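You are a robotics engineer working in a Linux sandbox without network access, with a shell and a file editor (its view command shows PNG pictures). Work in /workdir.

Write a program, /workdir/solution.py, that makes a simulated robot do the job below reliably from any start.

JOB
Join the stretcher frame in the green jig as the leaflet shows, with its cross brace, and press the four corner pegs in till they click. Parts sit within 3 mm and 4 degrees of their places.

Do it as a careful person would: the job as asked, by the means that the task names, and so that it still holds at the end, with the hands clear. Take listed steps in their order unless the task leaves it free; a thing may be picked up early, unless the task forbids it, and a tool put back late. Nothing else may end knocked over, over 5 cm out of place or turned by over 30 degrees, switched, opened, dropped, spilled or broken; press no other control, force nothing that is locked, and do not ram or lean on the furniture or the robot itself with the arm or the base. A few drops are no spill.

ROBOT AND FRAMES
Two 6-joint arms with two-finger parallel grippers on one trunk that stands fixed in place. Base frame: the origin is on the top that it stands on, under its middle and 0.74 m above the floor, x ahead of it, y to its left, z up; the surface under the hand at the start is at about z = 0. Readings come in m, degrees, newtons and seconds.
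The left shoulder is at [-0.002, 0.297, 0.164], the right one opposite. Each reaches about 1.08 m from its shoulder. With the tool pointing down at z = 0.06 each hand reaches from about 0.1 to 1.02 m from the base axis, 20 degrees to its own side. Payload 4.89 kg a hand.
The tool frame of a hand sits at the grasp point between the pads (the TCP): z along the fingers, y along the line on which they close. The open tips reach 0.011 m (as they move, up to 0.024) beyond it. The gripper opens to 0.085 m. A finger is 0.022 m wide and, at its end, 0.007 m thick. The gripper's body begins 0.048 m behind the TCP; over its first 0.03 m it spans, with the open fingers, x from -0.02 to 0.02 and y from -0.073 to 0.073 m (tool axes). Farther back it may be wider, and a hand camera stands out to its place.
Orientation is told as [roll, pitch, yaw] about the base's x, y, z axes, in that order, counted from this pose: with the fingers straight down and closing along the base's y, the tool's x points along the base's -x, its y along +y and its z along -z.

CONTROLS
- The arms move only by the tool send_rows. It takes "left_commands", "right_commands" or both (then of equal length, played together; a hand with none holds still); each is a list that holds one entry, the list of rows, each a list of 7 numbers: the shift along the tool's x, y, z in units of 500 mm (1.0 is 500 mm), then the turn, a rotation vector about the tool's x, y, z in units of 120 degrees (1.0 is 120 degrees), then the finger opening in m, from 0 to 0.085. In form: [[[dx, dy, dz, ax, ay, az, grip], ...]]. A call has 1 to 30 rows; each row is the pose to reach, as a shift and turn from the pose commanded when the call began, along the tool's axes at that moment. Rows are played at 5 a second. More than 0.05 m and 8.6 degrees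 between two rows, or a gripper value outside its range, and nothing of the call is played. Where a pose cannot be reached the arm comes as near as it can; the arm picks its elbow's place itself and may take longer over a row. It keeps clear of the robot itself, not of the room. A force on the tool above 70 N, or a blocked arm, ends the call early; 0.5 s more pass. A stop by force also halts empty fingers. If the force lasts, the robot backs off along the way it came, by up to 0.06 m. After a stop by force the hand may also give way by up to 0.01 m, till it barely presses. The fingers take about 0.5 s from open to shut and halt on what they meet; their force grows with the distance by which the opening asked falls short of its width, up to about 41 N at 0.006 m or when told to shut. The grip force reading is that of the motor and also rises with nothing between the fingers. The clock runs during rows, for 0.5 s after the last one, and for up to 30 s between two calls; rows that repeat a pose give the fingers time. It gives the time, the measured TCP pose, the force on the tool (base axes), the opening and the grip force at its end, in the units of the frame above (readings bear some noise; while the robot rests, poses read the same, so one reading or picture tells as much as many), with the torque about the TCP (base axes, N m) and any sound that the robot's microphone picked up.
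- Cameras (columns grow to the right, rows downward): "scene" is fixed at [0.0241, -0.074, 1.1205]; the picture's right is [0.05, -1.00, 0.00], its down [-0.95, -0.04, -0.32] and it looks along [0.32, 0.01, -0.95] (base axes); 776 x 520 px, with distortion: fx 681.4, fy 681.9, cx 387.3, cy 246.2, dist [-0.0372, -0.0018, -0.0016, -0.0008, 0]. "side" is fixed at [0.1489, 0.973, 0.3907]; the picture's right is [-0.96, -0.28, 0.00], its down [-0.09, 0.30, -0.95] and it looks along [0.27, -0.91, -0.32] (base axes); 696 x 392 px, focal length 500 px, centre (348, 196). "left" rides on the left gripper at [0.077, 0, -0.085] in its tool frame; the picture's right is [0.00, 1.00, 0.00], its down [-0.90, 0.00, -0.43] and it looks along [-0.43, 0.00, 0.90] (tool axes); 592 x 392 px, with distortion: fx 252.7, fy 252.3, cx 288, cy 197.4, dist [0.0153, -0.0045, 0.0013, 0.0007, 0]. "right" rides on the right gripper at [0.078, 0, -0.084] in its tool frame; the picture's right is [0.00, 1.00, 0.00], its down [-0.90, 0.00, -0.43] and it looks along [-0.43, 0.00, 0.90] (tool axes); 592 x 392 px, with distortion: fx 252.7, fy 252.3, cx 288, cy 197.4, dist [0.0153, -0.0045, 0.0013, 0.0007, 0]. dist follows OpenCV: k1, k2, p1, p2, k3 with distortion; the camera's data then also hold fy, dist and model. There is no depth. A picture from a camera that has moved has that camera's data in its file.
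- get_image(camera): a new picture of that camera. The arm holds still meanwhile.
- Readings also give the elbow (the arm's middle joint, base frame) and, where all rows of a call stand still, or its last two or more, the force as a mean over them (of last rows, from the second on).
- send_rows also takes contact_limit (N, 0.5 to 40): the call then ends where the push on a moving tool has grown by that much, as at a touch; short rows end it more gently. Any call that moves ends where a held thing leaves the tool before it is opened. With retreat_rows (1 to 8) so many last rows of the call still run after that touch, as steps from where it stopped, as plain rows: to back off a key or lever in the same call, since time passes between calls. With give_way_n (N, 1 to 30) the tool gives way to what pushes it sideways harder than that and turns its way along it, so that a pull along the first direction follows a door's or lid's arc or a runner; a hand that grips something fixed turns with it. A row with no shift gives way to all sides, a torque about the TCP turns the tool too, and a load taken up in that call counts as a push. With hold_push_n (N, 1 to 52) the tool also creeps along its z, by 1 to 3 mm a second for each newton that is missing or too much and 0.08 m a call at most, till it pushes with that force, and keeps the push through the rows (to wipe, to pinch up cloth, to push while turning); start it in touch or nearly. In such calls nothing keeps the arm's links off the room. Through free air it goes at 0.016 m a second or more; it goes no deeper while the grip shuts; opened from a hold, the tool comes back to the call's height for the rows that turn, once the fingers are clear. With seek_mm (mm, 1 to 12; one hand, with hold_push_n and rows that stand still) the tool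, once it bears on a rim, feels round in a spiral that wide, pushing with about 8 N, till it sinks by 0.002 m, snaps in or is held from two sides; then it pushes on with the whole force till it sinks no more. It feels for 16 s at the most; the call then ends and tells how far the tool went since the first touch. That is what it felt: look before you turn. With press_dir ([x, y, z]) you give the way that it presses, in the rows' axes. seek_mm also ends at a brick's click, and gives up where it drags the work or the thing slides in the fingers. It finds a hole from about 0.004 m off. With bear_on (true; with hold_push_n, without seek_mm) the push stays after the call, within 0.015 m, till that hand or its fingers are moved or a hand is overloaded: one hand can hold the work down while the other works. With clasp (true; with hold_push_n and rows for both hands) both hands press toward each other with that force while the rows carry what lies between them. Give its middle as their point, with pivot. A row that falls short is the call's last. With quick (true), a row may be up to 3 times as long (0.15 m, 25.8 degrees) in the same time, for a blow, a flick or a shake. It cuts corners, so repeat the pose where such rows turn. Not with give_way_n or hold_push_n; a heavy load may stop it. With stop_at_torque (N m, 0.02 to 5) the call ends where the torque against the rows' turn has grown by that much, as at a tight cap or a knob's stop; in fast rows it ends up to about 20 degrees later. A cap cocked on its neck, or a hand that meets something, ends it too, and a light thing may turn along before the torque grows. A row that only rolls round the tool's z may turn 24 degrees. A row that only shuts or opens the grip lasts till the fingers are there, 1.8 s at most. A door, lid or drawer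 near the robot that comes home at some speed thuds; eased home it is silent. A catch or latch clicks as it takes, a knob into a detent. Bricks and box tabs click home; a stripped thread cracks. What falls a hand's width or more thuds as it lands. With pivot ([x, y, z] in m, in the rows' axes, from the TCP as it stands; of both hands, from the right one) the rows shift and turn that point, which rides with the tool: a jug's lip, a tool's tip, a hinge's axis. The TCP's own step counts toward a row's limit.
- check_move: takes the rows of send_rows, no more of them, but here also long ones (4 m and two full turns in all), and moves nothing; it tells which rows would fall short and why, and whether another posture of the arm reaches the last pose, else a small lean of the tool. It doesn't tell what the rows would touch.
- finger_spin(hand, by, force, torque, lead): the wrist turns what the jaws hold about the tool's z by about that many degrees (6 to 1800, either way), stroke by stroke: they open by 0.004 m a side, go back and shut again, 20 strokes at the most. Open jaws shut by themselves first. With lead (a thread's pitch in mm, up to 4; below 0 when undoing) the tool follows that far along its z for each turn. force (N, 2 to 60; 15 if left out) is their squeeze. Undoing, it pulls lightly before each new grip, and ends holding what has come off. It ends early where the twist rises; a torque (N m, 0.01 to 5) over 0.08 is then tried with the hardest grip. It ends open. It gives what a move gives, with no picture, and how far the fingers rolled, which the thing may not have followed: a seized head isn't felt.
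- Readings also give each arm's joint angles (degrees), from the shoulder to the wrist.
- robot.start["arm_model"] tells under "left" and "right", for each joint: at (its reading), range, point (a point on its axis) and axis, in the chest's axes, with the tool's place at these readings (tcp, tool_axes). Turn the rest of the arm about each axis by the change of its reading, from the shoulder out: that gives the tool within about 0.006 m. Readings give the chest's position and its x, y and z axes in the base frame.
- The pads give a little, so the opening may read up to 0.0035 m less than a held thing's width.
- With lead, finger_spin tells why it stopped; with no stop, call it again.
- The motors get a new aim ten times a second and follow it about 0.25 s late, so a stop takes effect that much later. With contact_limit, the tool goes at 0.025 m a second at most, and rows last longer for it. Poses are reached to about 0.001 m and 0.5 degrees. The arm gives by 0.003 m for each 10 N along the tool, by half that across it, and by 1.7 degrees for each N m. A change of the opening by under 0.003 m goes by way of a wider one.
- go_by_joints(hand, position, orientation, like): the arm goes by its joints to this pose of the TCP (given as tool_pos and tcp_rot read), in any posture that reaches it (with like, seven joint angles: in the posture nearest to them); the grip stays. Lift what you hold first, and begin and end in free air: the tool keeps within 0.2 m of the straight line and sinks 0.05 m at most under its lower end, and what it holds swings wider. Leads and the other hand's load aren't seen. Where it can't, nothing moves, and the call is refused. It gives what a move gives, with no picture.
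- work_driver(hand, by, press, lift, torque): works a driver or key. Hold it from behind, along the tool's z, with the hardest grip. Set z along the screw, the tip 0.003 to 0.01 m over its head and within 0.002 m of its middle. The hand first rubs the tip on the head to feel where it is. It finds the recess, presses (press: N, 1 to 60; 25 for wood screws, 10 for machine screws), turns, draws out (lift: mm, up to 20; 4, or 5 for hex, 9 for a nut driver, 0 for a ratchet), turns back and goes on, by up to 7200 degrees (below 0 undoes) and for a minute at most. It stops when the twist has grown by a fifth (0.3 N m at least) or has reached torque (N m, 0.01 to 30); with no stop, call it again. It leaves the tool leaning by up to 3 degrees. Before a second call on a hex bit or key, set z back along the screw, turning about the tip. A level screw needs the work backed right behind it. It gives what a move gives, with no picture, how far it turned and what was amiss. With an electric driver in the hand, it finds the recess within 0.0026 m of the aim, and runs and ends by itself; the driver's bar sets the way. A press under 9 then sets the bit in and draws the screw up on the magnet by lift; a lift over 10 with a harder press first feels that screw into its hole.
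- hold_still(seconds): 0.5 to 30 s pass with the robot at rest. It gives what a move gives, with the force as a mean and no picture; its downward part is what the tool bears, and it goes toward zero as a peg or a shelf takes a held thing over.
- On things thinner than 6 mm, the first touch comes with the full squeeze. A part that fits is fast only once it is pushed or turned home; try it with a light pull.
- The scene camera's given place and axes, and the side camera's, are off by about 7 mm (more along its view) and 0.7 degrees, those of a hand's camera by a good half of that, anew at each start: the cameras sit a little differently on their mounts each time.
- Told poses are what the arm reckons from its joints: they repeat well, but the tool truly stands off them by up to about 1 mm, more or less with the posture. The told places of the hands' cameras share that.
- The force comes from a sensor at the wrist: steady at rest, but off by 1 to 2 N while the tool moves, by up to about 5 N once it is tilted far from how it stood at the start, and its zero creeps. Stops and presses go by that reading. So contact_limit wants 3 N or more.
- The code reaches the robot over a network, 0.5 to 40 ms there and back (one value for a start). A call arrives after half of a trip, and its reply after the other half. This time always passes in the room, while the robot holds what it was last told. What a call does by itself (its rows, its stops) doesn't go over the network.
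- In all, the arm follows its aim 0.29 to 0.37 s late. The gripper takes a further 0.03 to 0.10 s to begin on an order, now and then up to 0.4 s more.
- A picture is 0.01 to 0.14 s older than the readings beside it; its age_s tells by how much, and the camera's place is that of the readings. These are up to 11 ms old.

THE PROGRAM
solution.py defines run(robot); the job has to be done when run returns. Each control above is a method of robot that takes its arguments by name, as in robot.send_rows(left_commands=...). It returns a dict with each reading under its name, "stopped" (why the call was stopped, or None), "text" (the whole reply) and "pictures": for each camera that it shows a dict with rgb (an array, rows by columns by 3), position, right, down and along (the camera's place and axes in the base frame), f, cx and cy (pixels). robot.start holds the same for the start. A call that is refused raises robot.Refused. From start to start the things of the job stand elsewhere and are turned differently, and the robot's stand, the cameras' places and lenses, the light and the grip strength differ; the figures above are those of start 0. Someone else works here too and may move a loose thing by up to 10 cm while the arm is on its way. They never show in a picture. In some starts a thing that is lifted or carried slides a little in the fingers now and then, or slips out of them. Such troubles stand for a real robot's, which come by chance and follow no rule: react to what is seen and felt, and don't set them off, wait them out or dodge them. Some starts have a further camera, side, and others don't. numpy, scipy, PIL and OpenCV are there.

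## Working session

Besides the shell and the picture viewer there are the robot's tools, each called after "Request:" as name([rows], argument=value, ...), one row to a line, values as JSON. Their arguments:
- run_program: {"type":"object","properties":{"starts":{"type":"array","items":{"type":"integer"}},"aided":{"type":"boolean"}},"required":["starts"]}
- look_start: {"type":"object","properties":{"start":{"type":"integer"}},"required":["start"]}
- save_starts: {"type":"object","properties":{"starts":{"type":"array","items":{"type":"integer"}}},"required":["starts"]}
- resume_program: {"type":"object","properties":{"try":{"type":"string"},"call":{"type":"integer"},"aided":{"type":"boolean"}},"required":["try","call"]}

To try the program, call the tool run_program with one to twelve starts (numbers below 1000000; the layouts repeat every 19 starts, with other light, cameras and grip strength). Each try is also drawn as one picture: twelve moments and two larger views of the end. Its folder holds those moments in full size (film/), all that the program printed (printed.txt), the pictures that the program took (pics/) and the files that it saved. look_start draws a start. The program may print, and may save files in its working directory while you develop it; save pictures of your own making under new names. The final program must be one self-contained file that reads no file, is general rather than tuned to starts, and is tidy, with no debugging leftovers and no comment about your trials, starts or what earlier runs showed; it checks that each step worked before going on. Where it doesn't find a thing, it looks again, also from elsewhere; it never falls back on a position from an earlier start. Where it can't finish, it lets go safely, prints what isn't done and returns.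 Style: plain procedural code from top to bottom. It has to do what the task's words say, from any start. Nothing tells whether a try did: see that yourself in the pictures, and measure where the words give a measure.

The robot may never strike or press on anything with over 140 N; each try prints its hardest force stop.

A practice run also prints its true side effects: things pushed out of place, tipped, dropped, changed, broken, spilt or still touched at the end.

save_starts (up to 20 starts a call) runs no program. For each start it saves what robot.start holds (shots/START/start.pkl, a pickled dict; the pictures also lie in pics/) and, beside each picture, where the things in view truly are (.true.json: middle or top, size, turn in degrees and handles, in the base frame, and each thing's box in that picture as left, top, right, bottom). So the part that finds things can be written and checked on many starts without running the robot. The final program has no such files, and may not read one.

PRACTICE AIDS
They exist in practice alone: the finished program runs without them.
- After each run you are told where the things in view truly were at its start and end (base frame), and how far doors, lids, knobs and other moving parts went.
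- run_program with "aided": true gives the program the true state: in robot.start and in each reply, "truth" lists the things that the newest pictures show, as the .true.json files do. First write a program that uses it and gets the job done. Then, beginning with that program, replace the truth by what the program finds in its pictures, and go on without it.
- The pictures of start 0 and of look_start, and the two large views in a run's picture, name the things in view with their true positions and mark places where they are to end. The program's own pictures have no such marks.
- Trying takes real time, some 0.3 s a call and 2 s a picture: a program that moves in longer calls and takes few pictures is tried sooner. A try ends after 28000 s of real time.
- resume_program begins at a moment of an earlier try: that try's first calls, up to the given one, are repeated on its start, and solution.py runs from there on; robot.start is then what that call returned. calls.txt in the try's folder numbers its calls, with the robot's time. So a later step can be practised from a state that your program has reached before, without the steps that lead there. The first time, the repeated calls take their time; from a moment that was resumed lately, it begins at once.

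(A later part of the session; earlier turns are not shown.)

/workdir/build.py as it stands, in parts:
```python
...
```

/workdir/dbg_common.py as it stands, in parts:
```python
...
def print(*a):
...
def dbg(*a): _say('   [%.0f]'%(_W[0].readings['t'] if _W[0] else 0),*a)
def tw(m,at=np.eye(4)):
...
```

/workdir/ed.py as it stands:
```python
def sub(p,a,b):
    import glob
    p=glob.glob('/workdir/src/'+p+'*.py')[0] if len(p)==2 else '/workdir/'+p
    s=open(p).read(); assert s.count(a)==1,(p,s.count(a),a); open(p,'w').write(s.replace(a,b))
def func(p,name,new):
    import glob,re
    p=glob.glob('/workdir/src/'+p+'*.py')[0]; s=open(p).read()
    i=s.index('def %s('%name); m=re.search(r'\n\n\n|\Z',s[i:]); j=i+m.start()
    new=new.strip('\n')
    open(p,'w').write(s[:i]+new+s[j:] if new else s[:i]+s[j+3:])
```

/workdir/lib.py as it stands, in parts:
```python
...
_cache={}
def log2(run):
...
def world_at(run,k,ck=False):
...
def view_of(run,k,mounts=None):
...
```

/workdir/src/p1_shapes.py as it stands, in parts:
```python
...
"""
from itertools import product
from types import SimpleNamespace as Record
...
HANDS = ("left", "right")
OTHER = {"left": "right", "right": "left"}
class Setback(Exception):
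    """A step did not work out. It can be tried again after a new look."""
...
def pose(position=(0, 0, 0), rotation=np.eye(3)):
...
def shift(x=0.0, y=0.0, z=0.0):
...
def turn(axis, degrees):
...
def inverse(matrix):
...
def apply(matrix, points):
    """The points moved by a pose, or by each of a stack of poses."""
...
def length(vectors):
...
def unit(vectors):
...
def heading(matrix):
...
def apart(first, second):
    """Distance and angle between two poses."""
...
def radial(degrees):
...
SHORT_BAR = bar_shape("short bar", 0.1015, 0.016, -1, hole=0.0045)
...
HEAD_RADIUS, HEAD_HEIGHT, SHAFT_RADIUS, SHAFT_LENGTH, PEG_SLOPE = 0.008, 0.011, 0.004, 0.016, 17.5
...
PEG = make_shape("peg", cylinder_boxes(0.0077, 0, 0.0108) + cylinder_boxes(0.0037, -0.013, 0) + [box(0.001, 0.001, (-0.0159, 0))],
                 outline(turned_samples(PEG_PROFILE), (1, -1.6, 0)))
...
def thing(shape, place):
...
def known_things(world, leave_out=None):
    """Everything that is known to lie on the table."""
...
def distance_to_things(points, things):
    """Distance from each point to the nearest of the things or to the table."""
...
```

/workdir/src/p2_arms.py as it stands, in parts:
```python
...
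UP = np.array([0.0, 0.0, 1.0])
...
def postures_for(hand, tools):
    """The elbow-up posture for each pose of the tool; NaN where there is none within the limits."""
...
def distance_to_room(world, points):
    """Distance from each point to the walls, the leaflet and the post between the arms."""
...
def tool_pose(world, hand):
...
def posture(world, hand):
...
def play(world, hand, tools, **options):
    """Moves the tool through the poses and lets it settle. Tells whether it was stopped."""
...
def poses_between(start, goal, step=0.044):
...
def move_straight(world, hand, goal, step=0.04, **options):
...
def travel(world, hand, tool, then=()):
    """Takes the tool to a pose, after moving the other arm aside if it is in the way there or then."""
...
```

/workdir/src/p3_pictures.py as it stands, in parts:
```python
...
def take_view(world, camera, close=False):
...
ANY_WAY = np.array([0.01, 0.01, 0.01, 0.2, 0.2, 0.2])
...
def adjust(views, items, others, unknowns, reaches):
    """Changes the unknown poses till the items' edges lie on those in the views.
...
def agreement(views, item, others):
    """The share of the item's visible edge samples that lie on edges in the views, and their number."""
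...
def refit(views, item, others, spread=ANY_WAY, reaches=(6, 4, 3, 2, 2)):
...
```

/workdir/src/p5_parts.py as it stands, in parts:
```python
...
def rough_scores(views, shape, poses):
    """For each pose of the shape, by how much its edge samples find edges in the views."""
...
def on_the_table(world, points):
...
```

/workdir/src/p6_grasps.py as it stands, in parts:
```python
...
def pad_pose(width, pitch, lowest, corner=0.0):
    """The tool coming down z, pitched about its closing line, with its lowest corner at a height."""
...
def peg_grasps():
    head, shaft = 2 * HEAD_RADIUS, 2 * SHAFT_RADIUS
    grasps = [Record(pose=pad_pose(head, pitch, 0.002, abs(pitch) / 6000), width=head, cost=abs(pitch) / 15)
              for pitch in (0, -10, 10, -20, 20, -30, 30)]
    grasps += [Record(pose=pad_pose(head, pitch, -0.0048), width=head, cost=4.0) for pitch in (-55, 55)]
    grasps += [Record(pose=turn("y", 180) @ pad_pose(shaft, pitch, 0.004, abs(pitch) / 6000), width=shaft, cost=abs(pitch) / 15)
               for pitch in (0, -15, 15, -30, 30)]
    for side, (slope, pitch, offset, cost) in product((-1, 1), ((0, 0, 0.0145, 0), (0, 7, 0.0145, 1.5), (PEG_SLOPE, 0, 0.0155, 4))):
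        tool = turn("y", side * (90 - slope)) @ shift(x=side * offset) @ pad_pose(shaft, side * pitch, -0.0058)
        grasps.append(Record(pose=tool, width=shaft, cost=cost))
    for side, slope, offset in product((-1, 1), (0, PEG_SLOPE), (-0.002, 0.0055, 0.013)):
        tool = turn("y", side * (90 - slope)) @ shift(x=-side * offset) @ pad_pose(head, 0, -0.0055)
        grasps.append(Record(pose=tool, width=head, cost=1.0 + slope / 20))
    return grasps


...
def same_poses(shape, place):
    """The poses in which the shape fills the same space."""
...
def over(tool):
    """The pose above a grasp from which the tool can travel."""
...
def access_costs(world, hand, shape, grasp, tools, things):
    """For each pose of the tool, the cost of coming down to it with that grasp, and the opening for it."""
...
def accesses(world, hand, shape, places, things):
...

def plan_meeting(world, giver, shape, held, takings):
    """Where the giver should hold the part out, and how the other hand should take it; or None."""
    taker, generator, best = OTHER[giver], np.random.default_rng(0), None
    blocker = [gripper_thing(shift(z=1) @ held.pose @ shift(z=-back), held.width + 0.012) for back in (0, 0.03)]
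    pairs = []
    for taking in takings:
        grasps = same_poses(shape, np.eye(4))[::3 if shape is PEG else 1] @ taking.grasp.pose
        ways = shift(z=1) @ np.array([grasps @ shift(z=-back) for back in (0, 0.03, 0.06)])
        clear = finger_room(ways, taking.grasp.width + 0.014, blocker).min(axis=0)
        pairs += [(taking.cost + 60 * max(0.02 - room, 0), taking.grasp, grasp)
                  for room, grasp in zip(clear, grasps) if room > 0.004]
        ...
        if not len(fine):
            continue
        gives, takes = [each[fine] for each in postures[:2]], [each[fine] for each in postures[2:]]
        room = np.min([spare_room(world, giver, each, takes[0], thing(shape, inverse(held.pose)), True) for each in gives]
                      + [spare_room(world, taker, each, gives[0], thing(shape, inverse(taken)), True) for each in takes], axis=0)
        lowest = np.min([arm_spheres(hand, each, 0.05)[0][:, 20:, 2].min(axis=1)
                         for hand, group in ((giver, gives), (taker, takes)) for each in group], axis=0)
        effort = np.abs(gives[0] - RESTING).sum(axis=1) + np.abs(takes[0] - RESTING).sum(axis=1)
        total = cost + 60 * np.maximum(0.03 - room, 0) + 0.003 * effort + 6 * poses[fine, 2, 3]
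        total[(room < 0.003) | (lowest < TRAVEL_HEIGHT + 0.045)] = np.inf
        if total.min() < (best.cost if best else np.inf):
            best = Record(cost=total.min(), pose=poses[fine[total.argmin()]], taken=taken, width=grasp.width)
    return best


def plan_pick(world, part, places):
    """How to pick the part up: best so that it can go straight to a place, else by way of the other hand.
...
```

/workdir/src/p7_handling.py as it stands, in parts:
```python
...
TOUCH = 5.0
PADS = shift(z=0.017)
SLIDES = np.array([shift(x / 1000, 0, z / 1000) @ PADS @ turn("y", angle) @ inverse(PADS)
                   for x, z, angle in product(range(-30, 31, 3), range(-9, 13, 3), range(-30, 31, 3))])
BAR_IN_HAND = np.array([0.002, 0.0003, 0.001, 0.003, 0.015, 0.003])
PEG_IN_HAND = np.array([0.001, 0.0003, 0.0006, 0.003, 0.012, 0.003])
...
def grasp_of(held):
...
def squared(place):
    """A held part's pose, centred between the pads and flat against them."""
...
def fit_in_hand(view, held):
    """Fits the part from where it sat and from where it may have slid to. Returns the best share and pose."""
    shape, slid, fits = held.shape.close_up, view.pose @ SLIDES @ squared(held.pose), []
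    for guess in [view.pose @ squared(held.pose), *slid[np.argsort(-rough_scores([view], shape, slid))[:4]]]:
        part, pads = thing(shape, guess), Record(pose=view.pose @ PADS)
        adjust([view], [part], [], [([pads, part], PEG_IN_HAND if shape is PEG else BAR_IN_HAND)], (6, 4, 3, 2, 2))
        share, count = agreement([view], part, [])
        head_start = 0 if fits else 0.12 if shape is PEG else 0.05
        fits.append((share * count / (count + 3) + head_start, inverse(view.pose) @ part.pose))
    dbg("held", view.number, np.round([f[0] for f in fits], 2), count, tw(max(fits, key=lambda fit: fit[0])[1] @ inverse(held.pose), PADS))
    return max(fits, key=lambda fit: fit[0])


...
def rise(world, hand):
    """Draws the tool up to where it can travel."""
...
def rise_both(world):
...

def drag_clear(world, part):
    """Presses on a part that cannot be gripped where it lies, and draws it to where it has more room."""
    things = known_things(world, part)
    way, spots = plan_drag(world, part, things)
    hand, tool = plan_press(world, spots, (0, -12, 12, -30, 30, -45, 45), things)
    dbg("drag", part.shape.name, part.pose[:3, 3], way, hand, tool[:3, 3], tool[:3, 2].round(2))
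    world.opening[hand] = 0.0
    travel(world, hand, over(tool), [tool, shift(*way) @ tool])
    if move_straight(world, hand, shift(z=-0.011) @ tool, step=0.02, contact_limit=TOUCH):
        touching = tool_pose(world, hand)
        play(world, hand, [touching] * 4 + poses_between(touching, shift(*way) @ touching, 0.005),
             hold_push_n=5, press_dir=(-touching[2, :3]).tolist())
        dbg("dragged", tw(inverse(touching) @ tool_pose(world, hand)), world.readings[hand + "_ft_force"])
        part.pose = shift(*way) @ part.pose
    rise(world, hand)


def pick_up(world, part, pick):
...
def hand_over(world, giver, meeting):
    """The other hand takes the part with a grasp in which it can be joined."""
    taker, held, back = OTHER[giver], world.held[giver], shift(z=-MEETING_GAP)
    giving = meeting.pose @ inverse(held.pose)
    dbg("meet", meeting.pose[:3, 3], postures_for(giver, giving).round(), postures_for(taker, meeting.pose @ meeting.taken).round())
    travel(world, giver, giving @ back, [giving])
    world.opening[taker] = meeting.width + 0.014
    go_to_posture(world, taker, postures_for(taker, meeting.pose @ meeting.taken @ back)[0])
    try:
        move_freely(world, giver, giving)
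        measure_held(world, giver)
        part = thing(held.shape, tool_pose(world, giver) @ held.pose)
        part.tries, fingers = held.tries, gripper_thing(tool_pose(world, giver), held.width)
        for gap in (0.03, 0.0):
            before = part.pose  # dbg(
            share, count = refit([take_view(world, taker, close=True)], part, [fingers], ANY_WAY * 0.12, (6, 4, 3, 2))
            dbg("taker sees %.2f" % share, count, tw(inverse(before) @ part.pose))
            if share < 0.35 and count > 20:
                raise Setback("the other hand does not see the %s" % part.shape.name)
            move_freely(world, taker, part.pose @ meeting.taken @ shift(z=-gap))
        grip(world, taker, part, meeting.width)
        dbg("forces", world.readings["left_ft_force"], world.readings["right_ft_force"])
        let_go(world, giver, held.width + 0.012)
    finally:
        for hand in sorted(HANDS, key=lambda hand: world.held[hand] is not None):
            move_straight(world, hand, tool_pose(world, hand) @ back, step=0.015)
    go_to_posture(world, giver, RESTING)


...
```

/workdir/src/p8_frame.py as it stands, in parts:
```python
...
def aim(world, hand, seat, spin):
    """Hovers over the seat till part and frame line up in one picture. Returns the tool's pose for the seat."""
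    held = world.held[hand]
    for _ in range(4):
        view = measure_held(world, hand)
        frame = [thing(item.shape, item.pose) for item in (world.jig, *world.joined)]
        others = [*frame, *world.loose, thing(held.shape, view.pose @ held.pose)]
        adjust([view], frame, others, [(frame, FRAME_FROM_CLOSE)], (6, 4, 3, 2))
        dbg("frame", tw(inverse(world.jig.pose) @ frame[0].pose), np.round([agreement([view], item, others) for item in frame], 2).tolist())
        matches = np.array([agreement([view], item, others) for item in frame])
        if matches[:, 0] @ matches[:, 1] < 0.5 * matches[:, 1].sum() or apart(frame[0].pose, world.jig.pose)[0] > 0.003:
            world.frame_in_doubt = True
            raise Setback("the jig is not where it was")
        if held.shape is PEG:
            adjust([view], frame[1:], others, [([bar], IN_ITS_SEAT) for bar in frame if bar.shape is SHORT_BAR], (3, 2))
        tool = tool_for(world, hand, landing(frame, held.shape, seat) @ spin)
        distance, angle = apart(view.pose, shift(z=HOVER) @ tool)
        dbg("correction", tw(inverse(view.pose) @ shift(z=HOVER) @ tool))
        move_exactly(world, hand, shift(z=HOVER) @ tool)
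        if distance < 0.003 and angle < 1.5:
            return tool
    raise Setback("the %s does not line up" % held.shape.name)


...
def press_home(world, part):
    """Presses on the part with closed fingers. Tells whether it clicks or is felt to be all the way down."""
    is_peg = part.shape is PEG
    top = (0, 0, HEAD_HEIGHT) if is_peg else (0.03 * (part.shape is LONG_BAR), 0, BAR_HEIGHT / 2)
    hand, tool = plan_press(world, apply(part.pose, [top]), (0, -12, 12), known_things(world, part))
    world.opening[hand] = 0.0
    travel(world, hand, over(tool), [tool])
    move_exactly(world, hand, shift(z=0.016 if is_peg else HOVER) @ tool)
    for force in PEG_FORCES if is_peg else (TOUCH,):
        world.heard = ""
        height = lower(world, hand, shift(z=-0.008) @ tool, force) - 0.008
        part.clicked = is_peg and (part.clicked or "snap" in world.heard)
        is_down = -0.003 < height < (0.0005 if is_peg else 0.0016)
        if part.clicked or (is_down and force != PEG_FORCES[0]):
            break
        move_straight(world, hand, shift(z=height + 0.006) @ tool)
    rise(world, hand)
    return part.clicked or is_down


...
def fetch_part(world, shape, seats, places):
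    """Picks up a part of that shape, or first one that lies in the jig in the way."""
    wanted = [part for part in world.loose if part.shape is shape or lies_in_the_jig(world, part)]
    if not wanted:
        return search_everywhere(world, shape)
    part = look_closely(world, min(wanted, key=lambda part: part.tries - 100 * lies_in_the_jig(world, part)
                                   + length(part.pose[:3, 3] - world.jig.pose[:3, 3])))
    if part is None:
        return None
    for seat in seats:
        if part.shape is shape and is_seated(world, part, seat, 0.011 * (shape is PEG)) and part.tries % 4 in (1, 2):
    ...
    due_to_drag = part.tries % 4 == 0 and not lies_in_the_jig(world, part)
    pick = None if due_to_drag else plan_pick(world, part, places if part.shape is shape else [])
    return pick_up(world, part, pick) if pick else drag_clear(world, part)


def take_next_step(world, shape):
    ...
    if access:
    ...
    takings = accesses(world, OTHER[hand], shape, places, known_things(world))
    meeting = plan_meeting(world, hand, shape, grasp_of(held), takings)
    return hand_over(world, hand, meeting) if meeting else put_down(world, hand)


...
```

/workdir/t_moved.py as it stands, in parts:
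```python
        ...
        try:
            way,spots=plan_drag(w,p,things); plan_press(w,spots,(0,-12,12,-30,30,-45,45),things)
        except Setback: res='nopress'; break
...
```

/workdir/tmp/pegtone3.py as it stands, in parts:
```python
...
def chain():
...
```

```bash
cd /workdir; cat > tmp/e2.py <<'EOF'
from ed import *
sub('p6','def plan_meeting(world, giver, shape, held, takings):','def plan_meeting(world, giver, shape, held, takings, failures=0):')
sub('p6','taker, generator, best = OTHER[giver], np.random.default_rng(0), None','taker, generator, best = OTHER[giver], np.random.default_rng(failures), None')
sub('p6','+ 0.003 * effort + 6 * poses[fine, 2, 3]','+ 0.003 * effort + 6 * poses[fine, 2, 3]\n        total += failures * generator.random(len(total))')
sub('p8','meeting = plan_meeting(world, hand, shape, grasp_of(held), takings)','meeting = plan_meeting(world, hand, shape, grasp_of(held), takings, held.failures - 1)')
sub('p7','''            if share < 0.35 and count > 20:
                raise Setback("the other hand does not see the %s" % part.shape.name)
''','')
sub('p7','''            share, count = refit([take_view(world, taker, close=True)], part, [fingers], ANY_WAY * 0.12, (6, 4, 3, 2))
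            dbg("taker sees %.2f" % share, count, tw(inverse(before) @ part.pose))
''','''            view = take_view(world, taker, close=True)
            refit([view], part, [fingers], ANY_WAY * 0.12, (6, 4, 3, 2))
            dbg("taker sees", np.round(agreement([view], part, [fingers]), 2), tw(inverse(before) @ part.pose))
''')
sub('p7','''        head_start = 0 if fits else 0.12 if shape is PEG else 0.05
        fits.append((share * count / (count + 3) + head_start, inverse(view.pose) @ part.pose))
''','''        distance, angle = apart(inverse(part.pose) @ view.pose @ PADS, inverse(held.pose) @ PADS)
        head_start = 0 if fits else 0.05
        if shape is PEG:
            head_start += 0.07 - min(12 * distance + 0.004 * angle, 0.25)
        fits.append((share * count / (count + 3) + head_start, inverse(view.pose) @ part.pose))
''')
sub('p8','''    pick = None if due_to_drag else plan_pick(world, part, places if part.shape is shape else [])
    return pick_up(world, part, pick) if pick else drag_clear(world, part)
''','''    for _ in range(6):
        pick = None if due_to_drag else plan_pick(world, part, places if part.shape is shape else [])
        try:
            return pick_up(world, part, pick) if pick else drag_clear(world, part)
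        except NoWay:
            continue
    raise Setback("no arm has a way to the %s" % part.shape.name)
''')
sub('p8','''    world.frame_in_doubt = True
    rise_both(world)
''','''    world.frame_in_doubt, world.refused = True, {hand: [] for hand in HANDS}
    rise_both(world)
''')
EOF
python tmp/e2.py; grep -h "held " runs/02[12]_start*/dbg.txt | awk '{print}' | python -c "
import sys,re
import numpy as np
for l in sys.stdin:
    m=re.search(r'held (\d+) \[(.*?)\] (\d+) mm \[(.*?)\] deg \[(.*?)\]',l)
    if not m: continue
    s=np.array(m[2].split(),float); mm=np.array(m[4].split(),float); d=np.array(m[5].split(),float)
    if int(m[3])<45 and (np.linalg.norm(mm)>2.5 or np.linalg.norm(d)>4 or s.max()<0.75): print(l.strip())
" | head -70
```

```text
[308] held 36 [0.05 0.65 0.57 0.48 0.5 ] 27 mm [-7.4  0.2 -3.7] deg [-0.2 21.5 -0.3]
[311] held 37 [0.07 0.54 0.59 0.47 0.42] 6 mm [-7.5  0.1 -3.6] deg [-0.2 21.5 -0.3]
[604] held 69 [0.76 0.66 0.79 0.81 0.66] 29 mm [ 3.3  0.5 -5.9] deg [-0.1 18.1  0. ]
[679] held 78 [0.6  0.8  0.67 0.72 0.76] 25 mm [ 0.1  0.3 -2.9] deg [-0.1 20.9  0. ]
[778] held 89 [0.67 0.74 0.6  0.77 0.76] 25 mm [ 0.1 -0.5 -3.1] deg [ 0.1 27.  -0. ]
[780] held 90 [0.67 0.5  0.62 0.67 0.5 ] 22 mm [-7.4  0.2  8.6] deg [-0.1  2.6 -0. ]
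[835] held 101 [0.75 0.77 0.73 0.75 0.67] 31 mm [ 0.1  0.1 -2.9] deg [-0.  20.9  0. ]
[925] held 110 [0.69 0.65 0.64 0.63 0.75] 26 mm [ 2.8  0.5 -5.7] deg [-0. 21.  0.]
[1009] held 119 [0.73 0.8  0.68 0.73 0.76] 30 mm [ 0.2 -0.3 -3. ] deg [ 0.1 21.1 -0. ]
[649] held 71 [0.66 0.59 0.53 0.52 0.6 ] 34 mm [0.  0.7 0. ] deg [-0.1  0.1  0. ]
[740] held 81 [0.73 0.75 0.6  0.61 0.7 ] 20 mm [ 8.5 -0.5 -8.9] deg [  0. -21.  -0.]
[831] held 92 [0.6  0.65 0.38 0.69 0.43] 24 mm [ 3.6 -0.  -2.9] deg [  0.  -17.9   0. ]
[947] held 105 [0.72 0.71 0.55 0.61 0.63] 26 mm [-0.4  0.2  0.3] deg [-0.  -0.6  0. ]
[810] held 87 [0.61 0.78 0.81 0.63 0.64] 27 mm [ 0.6 -0.4 -3.1] deg [ 0.1 21.3 -0. ]
[759] held 86 [0.62 0.49 0.74 0.76 0.66] 19 mm [ 5.9  0.1 -5.9] deg [ -0.  -18.1  -0. ]
[846] held 95 [0.67 0.73 0.66 0.7  0.49] 23 mm [-0.1  0.2 -2.8] deg [-0.  17.9  0. ]
[512] held 59 [0.62 0.56 0.53 0.57 0.58] 43 mm [-0.4  0.2  0.3] deg [-0.  -0.2  0.1]
[676] held 77 [0.69 0.6  0.58 0.72 0.64] 30 mm [ 3.1  0.3 -5.9] deg [-0.  18.2  0. ]
[679] held 78 [0.65 0.44 0.63 0.53 0.43] 26 mm [-0.3 -0.1  0.1] deg [ 0.  -0.5  0. ]
[820] held 94 [0.58 0.73 0.79 0.54 0.62] 28 mm [ 0.3  0.2 -2.9] deg [-0. 21.  0.]
[891] held 103 [0.65 0.63 0.78 0.65 0.56] 29 mm [ 0.1 -0.  -3. ] deg [-0.  20.9  0. ]
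[800] held 78 [0.73 0.78 0.65 0.73 0.15] 24 mm [ 0.3 -0.3 -2.7] deg [ 0.1 17.8 -0. ]
[970] held 94 [0.69 0.57 0.56 0.54 0.61] 19 mm [-0.1  0.2  0.1] deg [-0.  -0.1 -0. ]
[972] held 95 [0.67 0.56 0.54 0.64 0.56] 25 mm [-0.   0.2  0.1] deg [-0.1 -0.1 -0. ]
[1040] held 103 [0.48 0.61 0.68 0.58 0.75] 27 mm [ 0.  -0.1 -2.7] deg [ 0.  20.6 -0. ]
[786] held 83 [0.63 0.67 0.55 0.6  0.66] 26 mm [-3.5 -0.4  2.7] deg [ 0.1 17.9 -0. ]
[882] held 92 [0.74 0.78 0.64 0.66 0.66] 32 mm [ 9.5 -0.1 -9.1] deg [  0.  -29.8   0. ]
[999] held 103 [0.65 0.5  0.06 0.5  0.68] 20 mm [ 3.1 -0.2 -2.9] deg [  0.  -11.9   0. ]
[1125] held 118 [0.63 0.77 0.75 0.71 0.65] 27 mm [ 0.2  0.3 -2.8] deg [-0.  20.9  0. ]
[1241] held 127 [0.7  0.77 0.6  0.58 0.52] 28 mm [ 9.7  0.  -9.1] deg [  0.  -29.8   0. ]
[556] held 66 [0.7  0.64 0.64 0.81 0.81] 25 mm [-0.2  0.  -2.8] deg [-0.  20.7  0. ]
[665] held 75 [0.73 0.77 0.67 0.72 0.56] 30 mm [ 0.4 -0.1 -2.8] deg [ 0.  20.9 -0. ]
[746] held 84 [0.72 0.53 0.65 0.67 0.39] 20 mm [-0.1 -0.   0.1] deg [-0.  -0.2 -0. ]
[844] held 92 [0.68 0.6  0.67 0.58 0.64] 28 mm [-0.2  0.1  0.2] deg [-0.  -0.4  0. ]
[531] held 62 [0.53 0.64 0.73 0.67 0.59] 25 mm [ 0.3 -0.3 -2.6] deg [ 0.  17.8 -0. ]
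[619] held 71 [0.75 0.65 0.83 0.66 0.81] 27 mm [ 0.4  0.1 -3. ] deg [-0.  21.1  0. ]
[707] held 80 [0.73 0.76 0.71 0.64 0.7 ] 26 mm [-0.  -0.5 -2.9] deg [ 0.1 21.  -0. ]
[791] held 89 [0.61 0.59 0.78 0.61 0.54] 28 mm [ 0.4 -0.1 -3. ] deg [ 0.  21.1 -0. ]
[608] held 66 [0.71 0.84 0.78 0.67 0.68] 28 mm [ 0.2 -0.2 -3.1] deg [ 0.  21.1 -0. ]
[610] held 67 [0.74 0.62 0.58 0.64 0.59] 19 mm [ 0.   0.1 -0. ] deg [-0.   0.1 -0. ]
[690] held 75 [0.58 0.6  0.74 0.67 0.65] 31 mm [-0.1 -0.3 -2.7] deg [ 0.  20.6 -0. ]
[693] held 76 [0.7  0.54 0.58 0.49 0.58] 24 mm [-0.9 -0.1 -0.2] deg [-0.  -0.4 -0. ]
[768] held 84 [0.66 0.75 0.57 0.61 0.51] 25 mm [ 0.2  0.6 -2.9] deg [-0.1 20.9  0. ]
[852] held 93 [0.73 0.69 0.56 0.73 0.46] 25 mm [-0.   0.5 -2.8] deg [-0.1 20.8  0. ]
[561] held 63 [0.72 0.62 0.78 0.73 0.75] 28 mm [ 0.3 -0.5 -2.8] deg [ 0.  20.9 -0. ]
[645] held 72 [0.61 0.58 0.63 0.7  0.56] 27 mm [ 0.2  0.  -3. ] deg [ 0. 21. -0.]
[725] held 81 [0.61 0.62 0.63 0.7  0.73] 29 mm [-2.5  0.2  0.1] deg [-0.  23.8  0. ]
[815] held 90 [0.54 0.75 0.5  0.56 0.46] 30 mm [ 9.7 -0.2 -9.2] deg [  0.  -29.8   0. ]
[818] held 91 [0.63 0.73 0.46 0.48 0.48] 28 mm [ 9.8 -0.1 -9.2] deg [  0.  -29.8   0. ]
[944] held 104 [0.63 0.65 0.56 0.74 0.61] 30 mm [ 0.3 -0.2 -2.8] deg [ 0.  20.9 -0. ]
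[524] held 62 [0.73 0.7  0.79 0.7  0.66] 29 mm [ 0.1  0.3 -3. ] deg [-0. 21.  0.]
[603] held 71 [0.67 0.54 0.66 0.52 0.55] 29 mm [-0.3  0.1  0.2] deg [-0.  -0.5 -0. ]
[685] held 79 [0.68 0.49 0.48 0.5  0.53] 28 mm [-0.3  0.2  0.3] deg [-0.  -0.6 -0. ]
[768] held 87 [0.64 0.64 0.68 0.72 0.59] 32 mm [-0.3  0.  -3.2] deg [-0.  23.9  0. ]
[521] held 64 [0.57 0.53 0.53 0.55 0.66] 30 mm [-3.4 -0.4  2.7] deg [ 0.1 21.1 -0. ]
[524] held 65 [0.64 0.42 0.43 0.41 0.56] 25 mm [-0.6 -0.   0.1] deg [ 0.  -0.5  0. ]
[588] held 73 [0.75 0.78 0.65 0.76 0.47] 27 mm [ 0.2 -0.3 -2.9] deg [ 0.  21.1 -0. ]
[685] held 81 [0.7  0.44 0.   0.53 0.56] 9 mm [-0.1 -0.1  0.1] deg [ 0.  -0.3  0. ]
[707] held 74 [0.65 0.53 0.64 0.67 0.63] 28 mm [ 0.7  0.1 -0. ] deg [-0.  -8.6 -0. ]
[639] held 71 [0.71 0.75 0.64 0.52 0.7 ] 27 mm [-0.   0.2 -3.1] deg [-0.  23.9  0. ]
[734] held 78 [0.62 0.5  0.49 0.37 0.55] 13 mm [-0.2  0.1 -0.1] deg [-0.1  0.1  0.2]
[959] held 103 [0.67 0.75 0.7  0.61 0.63] 30 mm [ 2.7  0.1 -5.7] deg [ 0.  17.9  0. ]
[631] held 73 [0.71 0.64 0.58 0.71 0.77] 28 mm [ 0.2 -0.2 -2.7] deg [ 0.  17.9 -0. ]
[634] held 74 [0.72 0.44 0.56 0.45 0.44] 23 mm [-0.3  0.   0.2] deg [ 0.  -0.5  0. ]
[780] held 90 [0.62 0.76 0.66 0.61 0.66] 30 mm [-0.   0.4 -2.8] deg [-0.1 20.8  0. ]
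[867] held 99 [0.64 0.68 0.62 0.78 0.55] 31 mm [ 0.4  0.6 -3. ] deg [-0.1 24.1  0. ]
[870] held 100 [0.69 0.57 0.8  0.48 0.63] 20 mm [ 9.1  0.3 -9.3] deg [ -0.  -29.7  -0. ]
[609] held 66 [0.7  0.81 0.7  0.73 0.71] 27 mm [ 0.3  0.2 -2.8] deg [-0. 18.  0.]
[692] held 75 [0.7  0.76 0.68 0.61 0.72] 28 mm [ 0.1  0.1 -2.7] deg [-0.  20.8  0. ]
[771] held 84 [0.7  0.65 0.72 0.8  0.71] 30 mm [ 0.2  0.2 -3. ] deg [-0.  20.9  0. ]
```

```bash
cd /workdir; cat > tmp/e3.py <<'EOF'
from ed import *
func('p7','fit_in_hand','''
def fit_in_hand(view, held):
    """Fits the part from where it sat and from where it may have slid to. Returns the best share and pose."""
    shape, slid, fits = held.shape.close_up, view.pose @ SLIDES @ squared(held.pose), []
    for guess in [view.pose @ squared(held.pose), *slid[np.argsort(-rough_scores([view], shape, slid))[:4]]]:
        part, pads = thing(shape, guess), Record(pose=view.pose @ PADS)
        adjust([view], [part], [], [([pads, part], PEG_IN_HAND if shape is PEG else BAR_IN_HAND)], (6, 4, 3, 2, 2))
        share, count = agreement([view], part, [])
        share = share * count / (count + 3) + (0 if fits else 0.12 if shape is PEG else 0.05)
        place = inverse(view.pose) @ part.pose
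        distance, angle = apart(inverse(place) @ PADS, inverse(held.pose) @ PADS)
        fits.append((share - (shape is PEG) * min(12 * distance + 0.004 * angle, 0.2), share, place))
    dbg("held", view.number, np.round([f[1] for f in fits], 2), count, tw(max(fits, key=lambda fit: fit[0])[2] @ inverse(held.pose), PADS))
    return max(fits, key=lambda fit: fit[0])[1:]
''')
EOF
python tmp/e3.py; cat > tmp/t2.py <<'EOF'
from lib import *
import lib,re,glob
lib.dbg=lambda *a:None
n=0;bad=0
for f in sorted(glob.glob('runs/022_start*/dbg.txt')):
    run=f.split('/')[1]
    for l in open(f):
        m=re.search(r'held (\d+) \[(.*?)\] (\d+) mm \[(.*?)\] deg \[(.*?)\]',l)
        if not m: continue
        k=int(m[1]); w=world_at(run,k); cam=log2(run)[0][k]['cam']; h=w.held[cam]
        if h is None or h.shape is not PEG: continue
        s,p=fit_in_hand(view_of(run,k),h); d,a=apart(inverse(p)@PADS,inverse(h.pose)@PADS); n+=1
        if d>0.0025 or a>3 or s<0.6: print(run,k,'%.2f'%s,tw(p@inverse(h.pose),PADS),'| was',m[4],m[5])
    lib._cache.clear()
print(n)
EOF
python tmp/t2.py
```

```text
022_start14 66 0.84 mm [ 0.2 -0.2 -3.1] deg [ 0.  21.1 -0. ] | was  0.2 -0.2 -3.1  0.  21.1 -0. 
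022_start14 75 0.74 mm [-0.1 -0.3 -2.7] deg [ 0.  20.6 -0. ] | was -0.1 -0.3 -2.7  0.  20.6 -0. 
022_start25 90 0.75 mm [ 9.7 -0.2 -9.2] deg [  0.  -29.8   0. ] | was  9.7 -0.2 -9.2   0.  -29.8   0. 
022_start40 64 0.57 mm [-0.2 -0.1  0.3] deg [ 0.  -0.3 -0. ] | was -3.4 -0.4  2.7  0.1 21.1 -0. 
022_start50 90 0.76 mm [-0.   0.4 -2.8] deg [-0.1 20.8  0. ] | was -0.   0.4 -2.8 -0.1 20.8  0. 
022_start50 99 0.68 mm [0.4 0.2 0. ] deg [-0. -6. -0.] | was  0.4  0.6 -3.  -0.1 24.1  0. 
022_start56 66 0.81 mm [ 0.3  0.2 -2.8] deg [-0. 18.  0.] | was  0.3  0.2 -2.8 -0. 18.  0.
022_start6 99 0.99 mm [-0.6 -0.1 -0.2] deg [ -0.4   0.4 -45. ] | was -0.6 -0.1 -0.2  -0.4   0.4 -45. 
022_start6 101 0.76 mm [ 0.5  0.2 -3. ] deg [-0. 21.  0.] | was  0.5  0.2 -3.  -0. 21.  0.
161
```

```bash
cd /workdir; cat > tmp/e4.py <<'EOF'
from ed import *
sub('p6','''    for side, slope, offset in product((-1, 1), (0, PEG_SLOPE), (-0.002, 0.0055, 0.013)):
        tool = turn("y", side * (90 - slope)) @ shift(x=-side * offset) @ pad_pose(head, 0, -0.0055)
        grasps.append(Record(pose=tool, width=head, cost=1.0 + slope / 20))
''','''    lying = [(offset, 0, 0.0055, 1.0) for offset in (-0.002, 0.0055, 0.013)] + [(0.0055, 0, 0.002, 7.0)]
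    lying += [(0.0055, pitch, 0.0062, 5.0) for pitch in (-35, -20, 20, 35)]
    for side, slope, (offset, pitch, depth, cost) in product((-1, 1), (0, PEG_SLOPE), lying):
        tool = turn("y", side * (90 - slope)) @ shift(x=-side * offset) @ pad_pose(head, pitch, -depth, abs(pitch) / 4500)
        grasps.append(Record(pose=tool, width=head, cost=cost + slope / 20))
''')
func('p6','plan_press','''
def plan_press(world, points, pitches, things, way=(0, 0, 0)):
    """The hand and its pose to press with closed fingers on one of the points and draw it along the way; or None."""
    options = []
    for hand, (rank, point), pitch in product(HANDS, enumerate(points), pitches):
        press = Record(pose=pad_pose(0.0, pitch, 0.0), width=0.0)
        tools = same_poses(PEG, shift(*point)) @ press.pose
        effort = np.nan_to_num(np.abs(postures_for(hand, tools) - posture(world, hand)).sum(axis=1) / 150)
        costs = access_costs(world, hand, PEG, press, tools, things)[0]
        if np.any(way):
            costs = np.maximum(costs, access_costs(world, hand, PEG, press, shift(*way) @ tools, things)[0])
        costs += effort + abs(pitch) / 6 + 2 * rank
        options.append(Record(cost=costs.min(), hand=hand, tool=tools[costs.argmin()], way=way))
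    best = min(options, key=lambda option: option.cost)
    return best if np.isfinite(best.cost) else None


def ways_to_drag(world, part, things):
    """Level shifts on which the part meets nothing; first those that give it the most room near the jig."""
    def gaps(points):
        return np.minimum(distance_to_things(points, things), distance_to_room(world, points))

    points, middle = apply(part.pose, part.shape.surface) + 0.003 * UP, part.pose[:3, 3]
    axis = part.pose[:3, 2 if part.shape is PEG else 0]
    angles = [*(heading(world.board.pose) + np.arange(0, 360, 15)), *(np.degrees(np.arctan2(axis[1], axis[0])) + (0, 180))]
    ways = np.array([radial(angle) * distance for angle in angles for distance in (0.02, 0.035, 0.05, 0.08, 0.14, 0.2)])
    tightest = np.min([gaps(points + share * ways[:, None]) for share in (0.1, 0.2, 0.4, 0.6, 0.8, 1)], axis=(0, 2))
    ways = ways[(tightest > min(gaps(points).min() - 0.001, 0)) & on_the_table(world, middle + ways)]
    spine = apply(part.pose, np.outer(np.linspace(-0.6, 0.6, 5) * part.shape.bounds[1, 0], (1, 0, 0))) - 0.003 * UP
    round_it = np.concatenate([spine + radial(angle) * radius for angle in range(0, 360, 30) for radius in (0.02, 0.028, 0.036)])
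    worth = (gaps(round_it + ways[:, None]) > 0.001).mean(axis=1)
    worth += 4 * distance_to_room(world, points + ways[:, None]).clip(max=0.08).mean(axis=1)
    worth -= 0.7 * length(middle + ways - world.jig.pose[:3, 3]) + 0.5 * length(ways)
    worth += 0.15 * (part.shape is PEG) * np.abs(unit(ways) @ axis)
    return ways[np.argsort(-worth + np.random.default_rng(part.tries).normal(0, 0.003 * part.tries, len(ways)))]
''')
func('p6','plan_drag','''
def plan_drag(world, part):
    """How to press on the part and draw it to where it can be gripped, or else to where it has more room."""
    things, points = known_things(world, part), apply(part.pose, part.shape.surface)
    spine = apply(part.pose, np.outer(np.array([0, -0.3, 0.3, -0.6, 0.6]) * part.shape.bounds[1, 0], (1, 0, 0)))
    spots = np.array([(*spot, points[length(points[:, :2] - spot) < 0.014, 2].max()) for spot in spine[:, :2]])
    ways = ways_to_drag(world, part, things)[:20]
    freeing = (way for way in ways if any(accesses(world, hand, part.shape, [shift(*way) @ part.pose], things) for hand in HANDS))
    for way in chain(islice(freeing, 4), ways[::2]):
        targets = spots[:1] + 0.005 * (part.pose[:3, 2] * (1, 1, 0) - unit(way)) if part.shape is PEG else spots
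        drag = plan_press(world, targets, (0, -12, 12, -30, 30, -45, 45), things, way)
        if drag:
            return drag
    raise Setback("no hand can get at the %s" % part.shape.name)
''')
sub('p1','from itertools import product','from itertools import chain, islice, product')
func('p7','drag_clear','''
def drag_clear(world, part):
    """Presses on a part that cannot be gripped where it lies, and draws it to where it has more room."""
    drag = plan_drag(world, part)
    hand, tool, way = drag.hand, drag.tool, shift(*drag.way)
    dbg("drag", part.shape.name, part.pose[:3, 3], drag.way, hand, tool[:3, 3], tool[:3, 2].round(2))
    world.opening[hand] = 0.0
    travel(world, hand, over(tool), [tool, way @ tool])
    if move_straight(world, hand, shift(z=-0.011) @ tool, step=0.02, contact_limit=TOUCH):
        touching = tool_pose(world, hand)
        play(world, hand, [touching] * 4 + poses_between(touching, way @ touching, 0.005),
             hold_push_n=5, press_dir=(-touching[2, :3]).tolist())
        dbg("dragged", tw(inverse(touching) @ tool_pose(world, hand)), world.readings[hand + "_ft_force"])
        part.pose = way @ part.pose
    rise(world, hand)
''')
sub('p8','''    hand, tool = plan_press(world, apply(part.pose, [top]), (0, -12, 12), known_things(world, part))
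    world.opening[hand] = 0.0
''','''    press = plan_press(world, apply(part.pose, [top]), (0, -12, 12), known_things(world, part))
    if press is None:
        raise Setback("no hand can press on the %s" % part.shape.name)
    hand, tool = press.hand, press.tool
    world.opening[hand] = 0.0
''')
sub('t_moved.py','''way,spots=plan_drag(w,p,things); plan_press(w,spots,(0,-12,12,-30,30,-45,45),things)''','way=plan_drag(w,p).way')
EOF
python tmp/e4.py; cat > tmp/t3.py <<'EOF'
from lib import *
for ck in (20,33,40):
    w=world_at('022_start54',ck,True); w.refused={h:[] for h in HANDS}
    ps=[p for p in w.loose if p.shape is SHORT_BAR]; p=ps[0]
    print(ck,p.pose[:3,3],heading(p.pose),p.pose[2,:3].round(2),p.tries,'leaflet',w.leaflet.pose[:3,3],'board',w.board.pose[:3,3],heading(w.board.pose))
    for k in range(4):
        things=known_things(w,p)
        a=[x for h in HANDS for x in accesses(w,h,p.shape,[p.pose],things)]
        if a: print('  access',a[0].hand,a[0].cost); break
        t=time.time()
        try: d=plan_drag(w,p)
        except Setback as e: print(e); break
        print('  drag',d.way,d.hand,d.tool[:3,3],d.tool[:3,2].round(2),'%.1f'%d.cost,'cpu %.1f'%(time.time()-t)); p.pose=shift(*d.way)@p.pose; p.tries+=1
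EOF
python tmp/t3.py
```

```text
20 [ 0.4758 -0.0009  0.0171] 89.55416601191699 [-0.01  0.65  0.76] 0 leaflet [0.4892 0.1165 0.006 ] board [0.3087 0.0972 0.014 ] -0.025325310739603427
  drag [-0.0006 -0.08    0.    ] right [ 0.4758 -0.0009  0.0582] [ 0.  0. -1.] 1.6 cpu 38.9
  drag [-0.0052  0.0193  0.    ] right [ 0.4752 -0.0809  0.0582] [ 0.  0. -1.] 1.5 cpu 25.7
  drag [-0.0002 -0.02    0.    ] right [ 0.47   -0.0616  0.0582] [ 0.  0. -1.] 1.3 cpu 35.1
  drag [0.   0.02 0.  ] right [ 0.4699 -0.0816  0.0582] [ 0.  0. -1.] 1.3 cpu 27.9
33 [ 0.4776 -0.      0.0157] 90.13418066687481 [0.01 0.61 0.79] 13 leaflet [0.4892 0.1165 0.006 ] board [0.3087 0.0972 0.014 ] -0.025325310739603427
  drag [-0.   -0.08  0.  ] left [ 0.4727 -0.      0.0581] [ 0.21 -0.   -0.98] 3.6 cpu 24.0
  drag [-0.0052  0.0193  0.    ] right [ 0.4776 -0.08    0.0563] [ 0.  0. -1.] 2.3 cpu 15.6
  drag [ 0.0052 -0.0193  0.    ] right [ 0.4724 -0.0607  0.0563] [ 0.  0. -1.] 2.3 cpu 24.3
  drag [0.   0.02 0.  ] right [ 0.4776 -0.08    0.0563] [ 0.  0. -1.] 2.3 cpu 17.0
40 [0.4814 0.0001 0.009 ] 90.55686085686332 [0. 0. 1.] 20 leaflet [0.4892 0.1165 0.006 ] board [0.3087 0.0972 0.014 ] -0.025325310739603427
  drag [ 0.0019 -0.2     0.    ] left [ 0.4768 -0.0304  0.0435] [ 0.21 -0.   -0.98] 19.5 cpu 17.0
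  drag [ 0.05 -0.    0.  ] right [ 0.4836 -0.2304  0.0417] [ 0.  0. -1.] 2.8 cpu 5.1
  access left 15.931127850008894
```

```bash
cd /workdir; cat > tmp/t4.py <<'EOF'
from lib import *
w=world_at('022_start54',20,True); w.refused={h:[] for h in HANDS}
p=[p for p in w.loose if p.shape is SHORT_BAR][0]; things=known_things(w,p)
ways=ways_to_drag(w,p,things); print(len(ways))
pts=apply(p.pose,p.shape.surface); print(distance_to_things(pts,things).min(),distance_to_room(w,pts).min(),pts.min(0),pts.max(0))
for way in ways:
    t=time.time(); a=[x.cost for h in HANDS for x in accesses(w,h,p.shape,[shift(*way)@p.pose],things)]
    print(way,len(a),min(a,default=0),'%.1f'%(time.time()-t))
EOF
python tmp/t4.py
```

```text
15
-0.001156349280223696 -0.0014022569072296709 [ 0.4573 -0.1027 -0.0012] [0.4946 0.1009 0.0359]
[-0.0006 -0.08    0.    ] 0 0 2.1
[-0.   -0.08  0.  ] 0 0 2.1
[-0.0052 -0.0193  0.    ] 0 0 2.3
[-0.0004 -0.05    0.    ] 0 0 2.3
[-0.0052  0.0193  0.    ] 0 0 2.3
[-0.   -0.05  0.  ] 0 0 2.2
[-0.0003 -0.035   0.    ] 0 0 2.3
[-0.    -0.035  0.   ] 0 0 2.4
[-0.0002 -0.02    0.    ] 0 0 2.3
[-0.   -0.02  0.  ] 0 0 2.4
[0.   0.02 0.  ] 0 0 2.3
[0.0002 0.02   0.    ] 0 0 2.3
[0.    0.035 0.   ] 0 0 2.3
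[0.0003 0.035  0.    ] 0 0 2.4
[0.   0.05 0.  ] 0 0 2.4
```

```bash
cd /workdir; cat > tmp/t4.py <<'EOF'
from lib import *
w=world_at('022_start54',20,True); w.refused={h:[] for h in HANDS}
p=[p for p in w.loose if p.shape is SHORT_BAR][0]; things=known_things(w,p)
for t in things: print(t.shape.name,t.pose[:3,3].round(3))
pts=apply(p.pose,p.shape.surface)+0.003*UP
for d in (0,-.05,-.08,-.1,-.12,-.14,-.17,-.2,0.08,0.14,.2):
    q=pts+(0,d,0); print(d,[round(1000*distance_to_things(q,[t]).min(),1) for t in things],round(1000*distance_to_room(w,q).min(),1))
EOF
python tmp/t4.py
```

```text
board [0.309 0.097 0.014]
jig [0.265 0.087 0.034]
long bar [0.275 0.002 0.043]
long bar [0.254 0.172 0.043]
cross brace [0.265 0.087 0.043]
short bar [0.155 0.073 0.043]
peg [ 0.305 -0.169  0.03 ]
peg [ 0.244 -0.168  0.03 ]
peg [ 0.483 -0.202  0.016]
peg [ 0.134 -0.254  0.016]
0 [np.float64(1.8), np.float64(1.8), np.float64(1.8), np.float64(1.8), np.float64(1.8), np.float64(1.8), np.float64(1.8), np.float64(1.8), np.float64(1.8), np.float64(1.8)] 0.1
-0.05 [np.float64(1.8), np.float64(1.8), np.float64(1.8), np.float64(1.8), np.float64(1.8), np.float64(1.8), np.float64(1.8), np.float64(1.8), np.float64(1.8), np.float64(1.8)] 0.9
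-0.08 [np.float64(1.8), np.float64(1.8), np.float64(1.8), np.float64(1.8), np.float64(1.8), np.float64(1.8), np.float64(1.8), np.float64(1.8), np.float64(1.8), np.float64(1.8)] 1.3
-0.1 [np.float64(1.8), np.float64(1.8), np.float64(1.8), np.float64(1.8), np.float64(1.8), np.float64(1.8), np.float64(1.8), np.float64(1.8), np.float64(-3.3), np.float64(1.8)] 1.6
-0.12 [np.float64(1.8), np.float64(1.8), np.float64(1.8), np.float64(1.8), np.float64(1.8), np.float64(1.8), np.float64(1.8), np.float64(1.8), np.float64(-0.9), np.float64(1.8)] 1.9
-0.14 [np.float64(1.8), np.float64(1.8), np.float64(1.8), np.float64(1.8), np.float64(1.8), np.float64(1.8), np.float64(1.8), np.float64(1.8), np.float64(-1.3), np.float64(1.8)] 2.2
-0.17 [np.float64(1.8), np.float64(1.8), np.float64(1.8), np.float64(1.8), np.float64(1.8), np.float64(1.8), np.float64(1.8), np.float64(1.8), np.float64(-1.9), np.float64(1.8)] 2.7
-0.2 [np.float64(1.8), np.float64(1.8), np.float64(1.8), np.float64(1.8), np.float64(1.8), np.float64(1.8), np.float64(1.8), np.float64(1.8), np.float64(-2.1), np.float64(1.8)] 7.0
0.08 [np.float64(1.8), np.float64(1.8), np.float64(1.8), np.float64(1.8), np.float64(1.8), np.float64(1.8), np.float64(1.8), np.float64(1.8), np.float64(1.8), np.float64(1.8)] -1.1
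0.14 [np.float64(1.8), np.float64(1.8), np.float64(1.8), np.float64(1.8), np.float64(1.8), np.float64(1.8), np.float64(1.8), np.float64(1.8), np.float64(1.8), np.float64(1.8)] -2.0
0.2 [np.float64(1.8), np.float64(1.8), np.float64(1.8), np.float64(1.8), np.float64(1.8), np.float64(1.8), np.float64(1.8), np.float64(1.8), np.float64(1.8), np.float64(1.8)] -2.9
```

```bash
cd /workdir; cat > tmp/e5.py <<'EOF'
from ed import *
sub('p6','''    """Level shifts on which the part meets nothing; first those that give it the most room near the jig."""
    def gaps(points):
        return np.minimum(distance_to_things(points, things), distance_to_room(world, points))
''','''    """Level shifts on which the part meets nothing; first those that give it the most room near the jig.

    A part that has long been stuck may graze things and push pegs aside.
    """
    stuck = part.tries > 4
    things = [item for item in things if not (stuck and item.shape is PEG)]

    def gaps(points):
        return np.minimum(distance_to_things(points, things), distance_to_room(world, points))
''')
sub('p6','ways = ways[(tightest > min(gaps(points).min() - 0.001, 0)) & on_the_table(world, middle + ways)]','ways = ways[(tightest > min(gaps(points).min() - 0.001, 0) - 0.002 * stuck) & on_the_table(world, middle + ways)]')
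sub('p6','ways = ways_to_drag(world, part, things)[:20]','ways = ways_to_drag(world, part, things)[:30]')
EOF
python tmp/e5.py; sed -i 's/for ck in (20,33,40)/for ck in (33,)/' tmp/t3.py; python tmp/t3.py & (python t_plan.py 5 9 12 16 2>&1 | tail -50); wait
```

```text
33 [ 0.4776 -0.      0.0157] 90.13418066687481 [0.01 0.61 0.79] 13 leaflet [0.4892 0.1165 0.006 ] board [0.3087 0.0972 0.014 ] -0.025325310739603427
  drag [-0.0001 -0.14    0.    ] left [ 0.4727 -0.      0.0581] [ 0.21 -0.   -0.98] 3.4 cpu 52.0
  drag [ 0.0052 -0.0193  0.    ] right [ 0.4776 -0.14    0.0563] [ 0.  0. -1.] 0.9 cpu 49.0
  drag [-0.0001 -0.2     0.    ] right [ 0.484  -0.1546  0.0581] [-0.05 -0.2  -0.98] 3.0 cpu 5.3
  access left 23.683763816182754
start 5 board y 0.048
   DRAG short bar [0.359, -0.154, 0.023] 0
   peg [0.139, -0.309, 0.008] 90 left cost 17.6 tilt 7 open 7 MEET 2.7 [ 0.2  -0.05  0.17] 11.4s
start 9 board y 0.098
   DRAG cross brace [0.301, 0.514, 0.009] 0
   peg [0.291, -0.336, 0.014] 180 left cost 1.0 tilt 0 open 7 MEET 3.6 [0.31 0.28 0.21] 9.5s
start 12 board y -0.052
   DRAG short bar [0.518, -0.472, 0.016] 41
   peg [0.144, -0.128, 0.014] 180 right cost 0.2 tilt 0 open 7 MEET 4.0 [0.38 0.02 0.31] 12.4s
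start 16 board y 0.098
   DRAG cross brace [0.315, 0.517, 0.009] 0
```

```bash
cd /workdir; python build.py 022_start43 29; ls runs | tail -15
```

```text
t 849.2
529 849.2 s send_rows
2072 lines
021_start34
021_start4
021_start6
021_start7
022_start14
022_start25
022_start33
022_start40
022_start43
022_start47
022_start50
022_start54
022_start56
022_start6
023_start43
```

Request:
resume_program(try="022_start43", call=529)

```text
start 43: the program crashed; ended at 1771 s after 584 calls; force stops 0; side effects: none; picture: runs/024_start43/film.png
truly, at the start (base frame, m): stretcher jig middle [0.293, 0.002, 0.028], turned 179.0 degrees; long stretcher bar middle [0.359, 0.25, 0.023], turned 0.0 degrees; short stretcher bar middle [0.359, -0.154, 0.023], turned 0.0 degrees; long stretcher bar middle [0.256, 0.322, 0.023], turned -176.0 degrees; short stretcher bar middle [0.491, -0.382, 0.009], turned -176.0 degrees; cross brace middle [0.401, 0.457, 0.021], turned -52.0 degrees; corner peg middle [0.229, -0.403, 0.014], turned 83.0 degrees; corner peg middle [0.198, -0.148, 0.014], turned 76.0 degrees; corner peg middle [0.139, -0.309, 0.008], turned 27.0 degrees; corner peg middle [0.512, -0.31, 0.028], turned -42.0 degrees
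truly, at the end (base frame, m): stretcher jig middle [0.293, 0.002, 0.028], turned 179.0 degrees; long stretcher bar middle [0.295, 0.087, 0.043], turned -1.0 degrees; short stretcher bar middle [0.405, -0.001, 0.043], turned 89.0 degrees; long stretcher bar middle [0.292, -0.084, 0.043], turned -1.0 degrees; short stretcher bar middle [0.181, 0.004, 0.043], turned 89.0 degrees; cross brace middle [0.293, 0.002, 0.043], turned 89.0 degrees; corner peg middle [0.406, 0.085, 0.049], turned -172.0 degrees; corner peg middle [0.184, 0.09, 0.05], turned 105.0 degrees; corner peg middle [0.077, -0.335, 0.008], turned -159.0 degrees; corner peg middle [0.403, -0.086, 0.05], turned -8.0 degrees; stretcher work board middle [0.359, 0.048, 0.016], turned -90.0 degrees; stretcher leaflet middle [0.631, 0.029, 0.133], turned -90.0 degrees
Setback: a peg cannot be found.
Setback: a peg cannot be found.
Traceback (most recent call last):
  File "solution.py", line 2066, in run
    try: _run(_Timed(robot))
         ~~~~^^^^^^^^^^^^^^^
  File "solution.py", line 1956, in run
    checkpoint(world)  # dbg(
    ~~~~~~~~~~^^^^^^^
  File "solution.py", line 2025, in checkpoint
    if len(_CK)>_MAXSTALL and len(_CK[-_MAXSTALL]['state']['joined'])>=len(world.joined): raise RuntimeError('stalled')
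                                                                                          ^^^^^^^^^^^^^^^^^^^^^^^^^^^^^
RuntimeError: stalled
```

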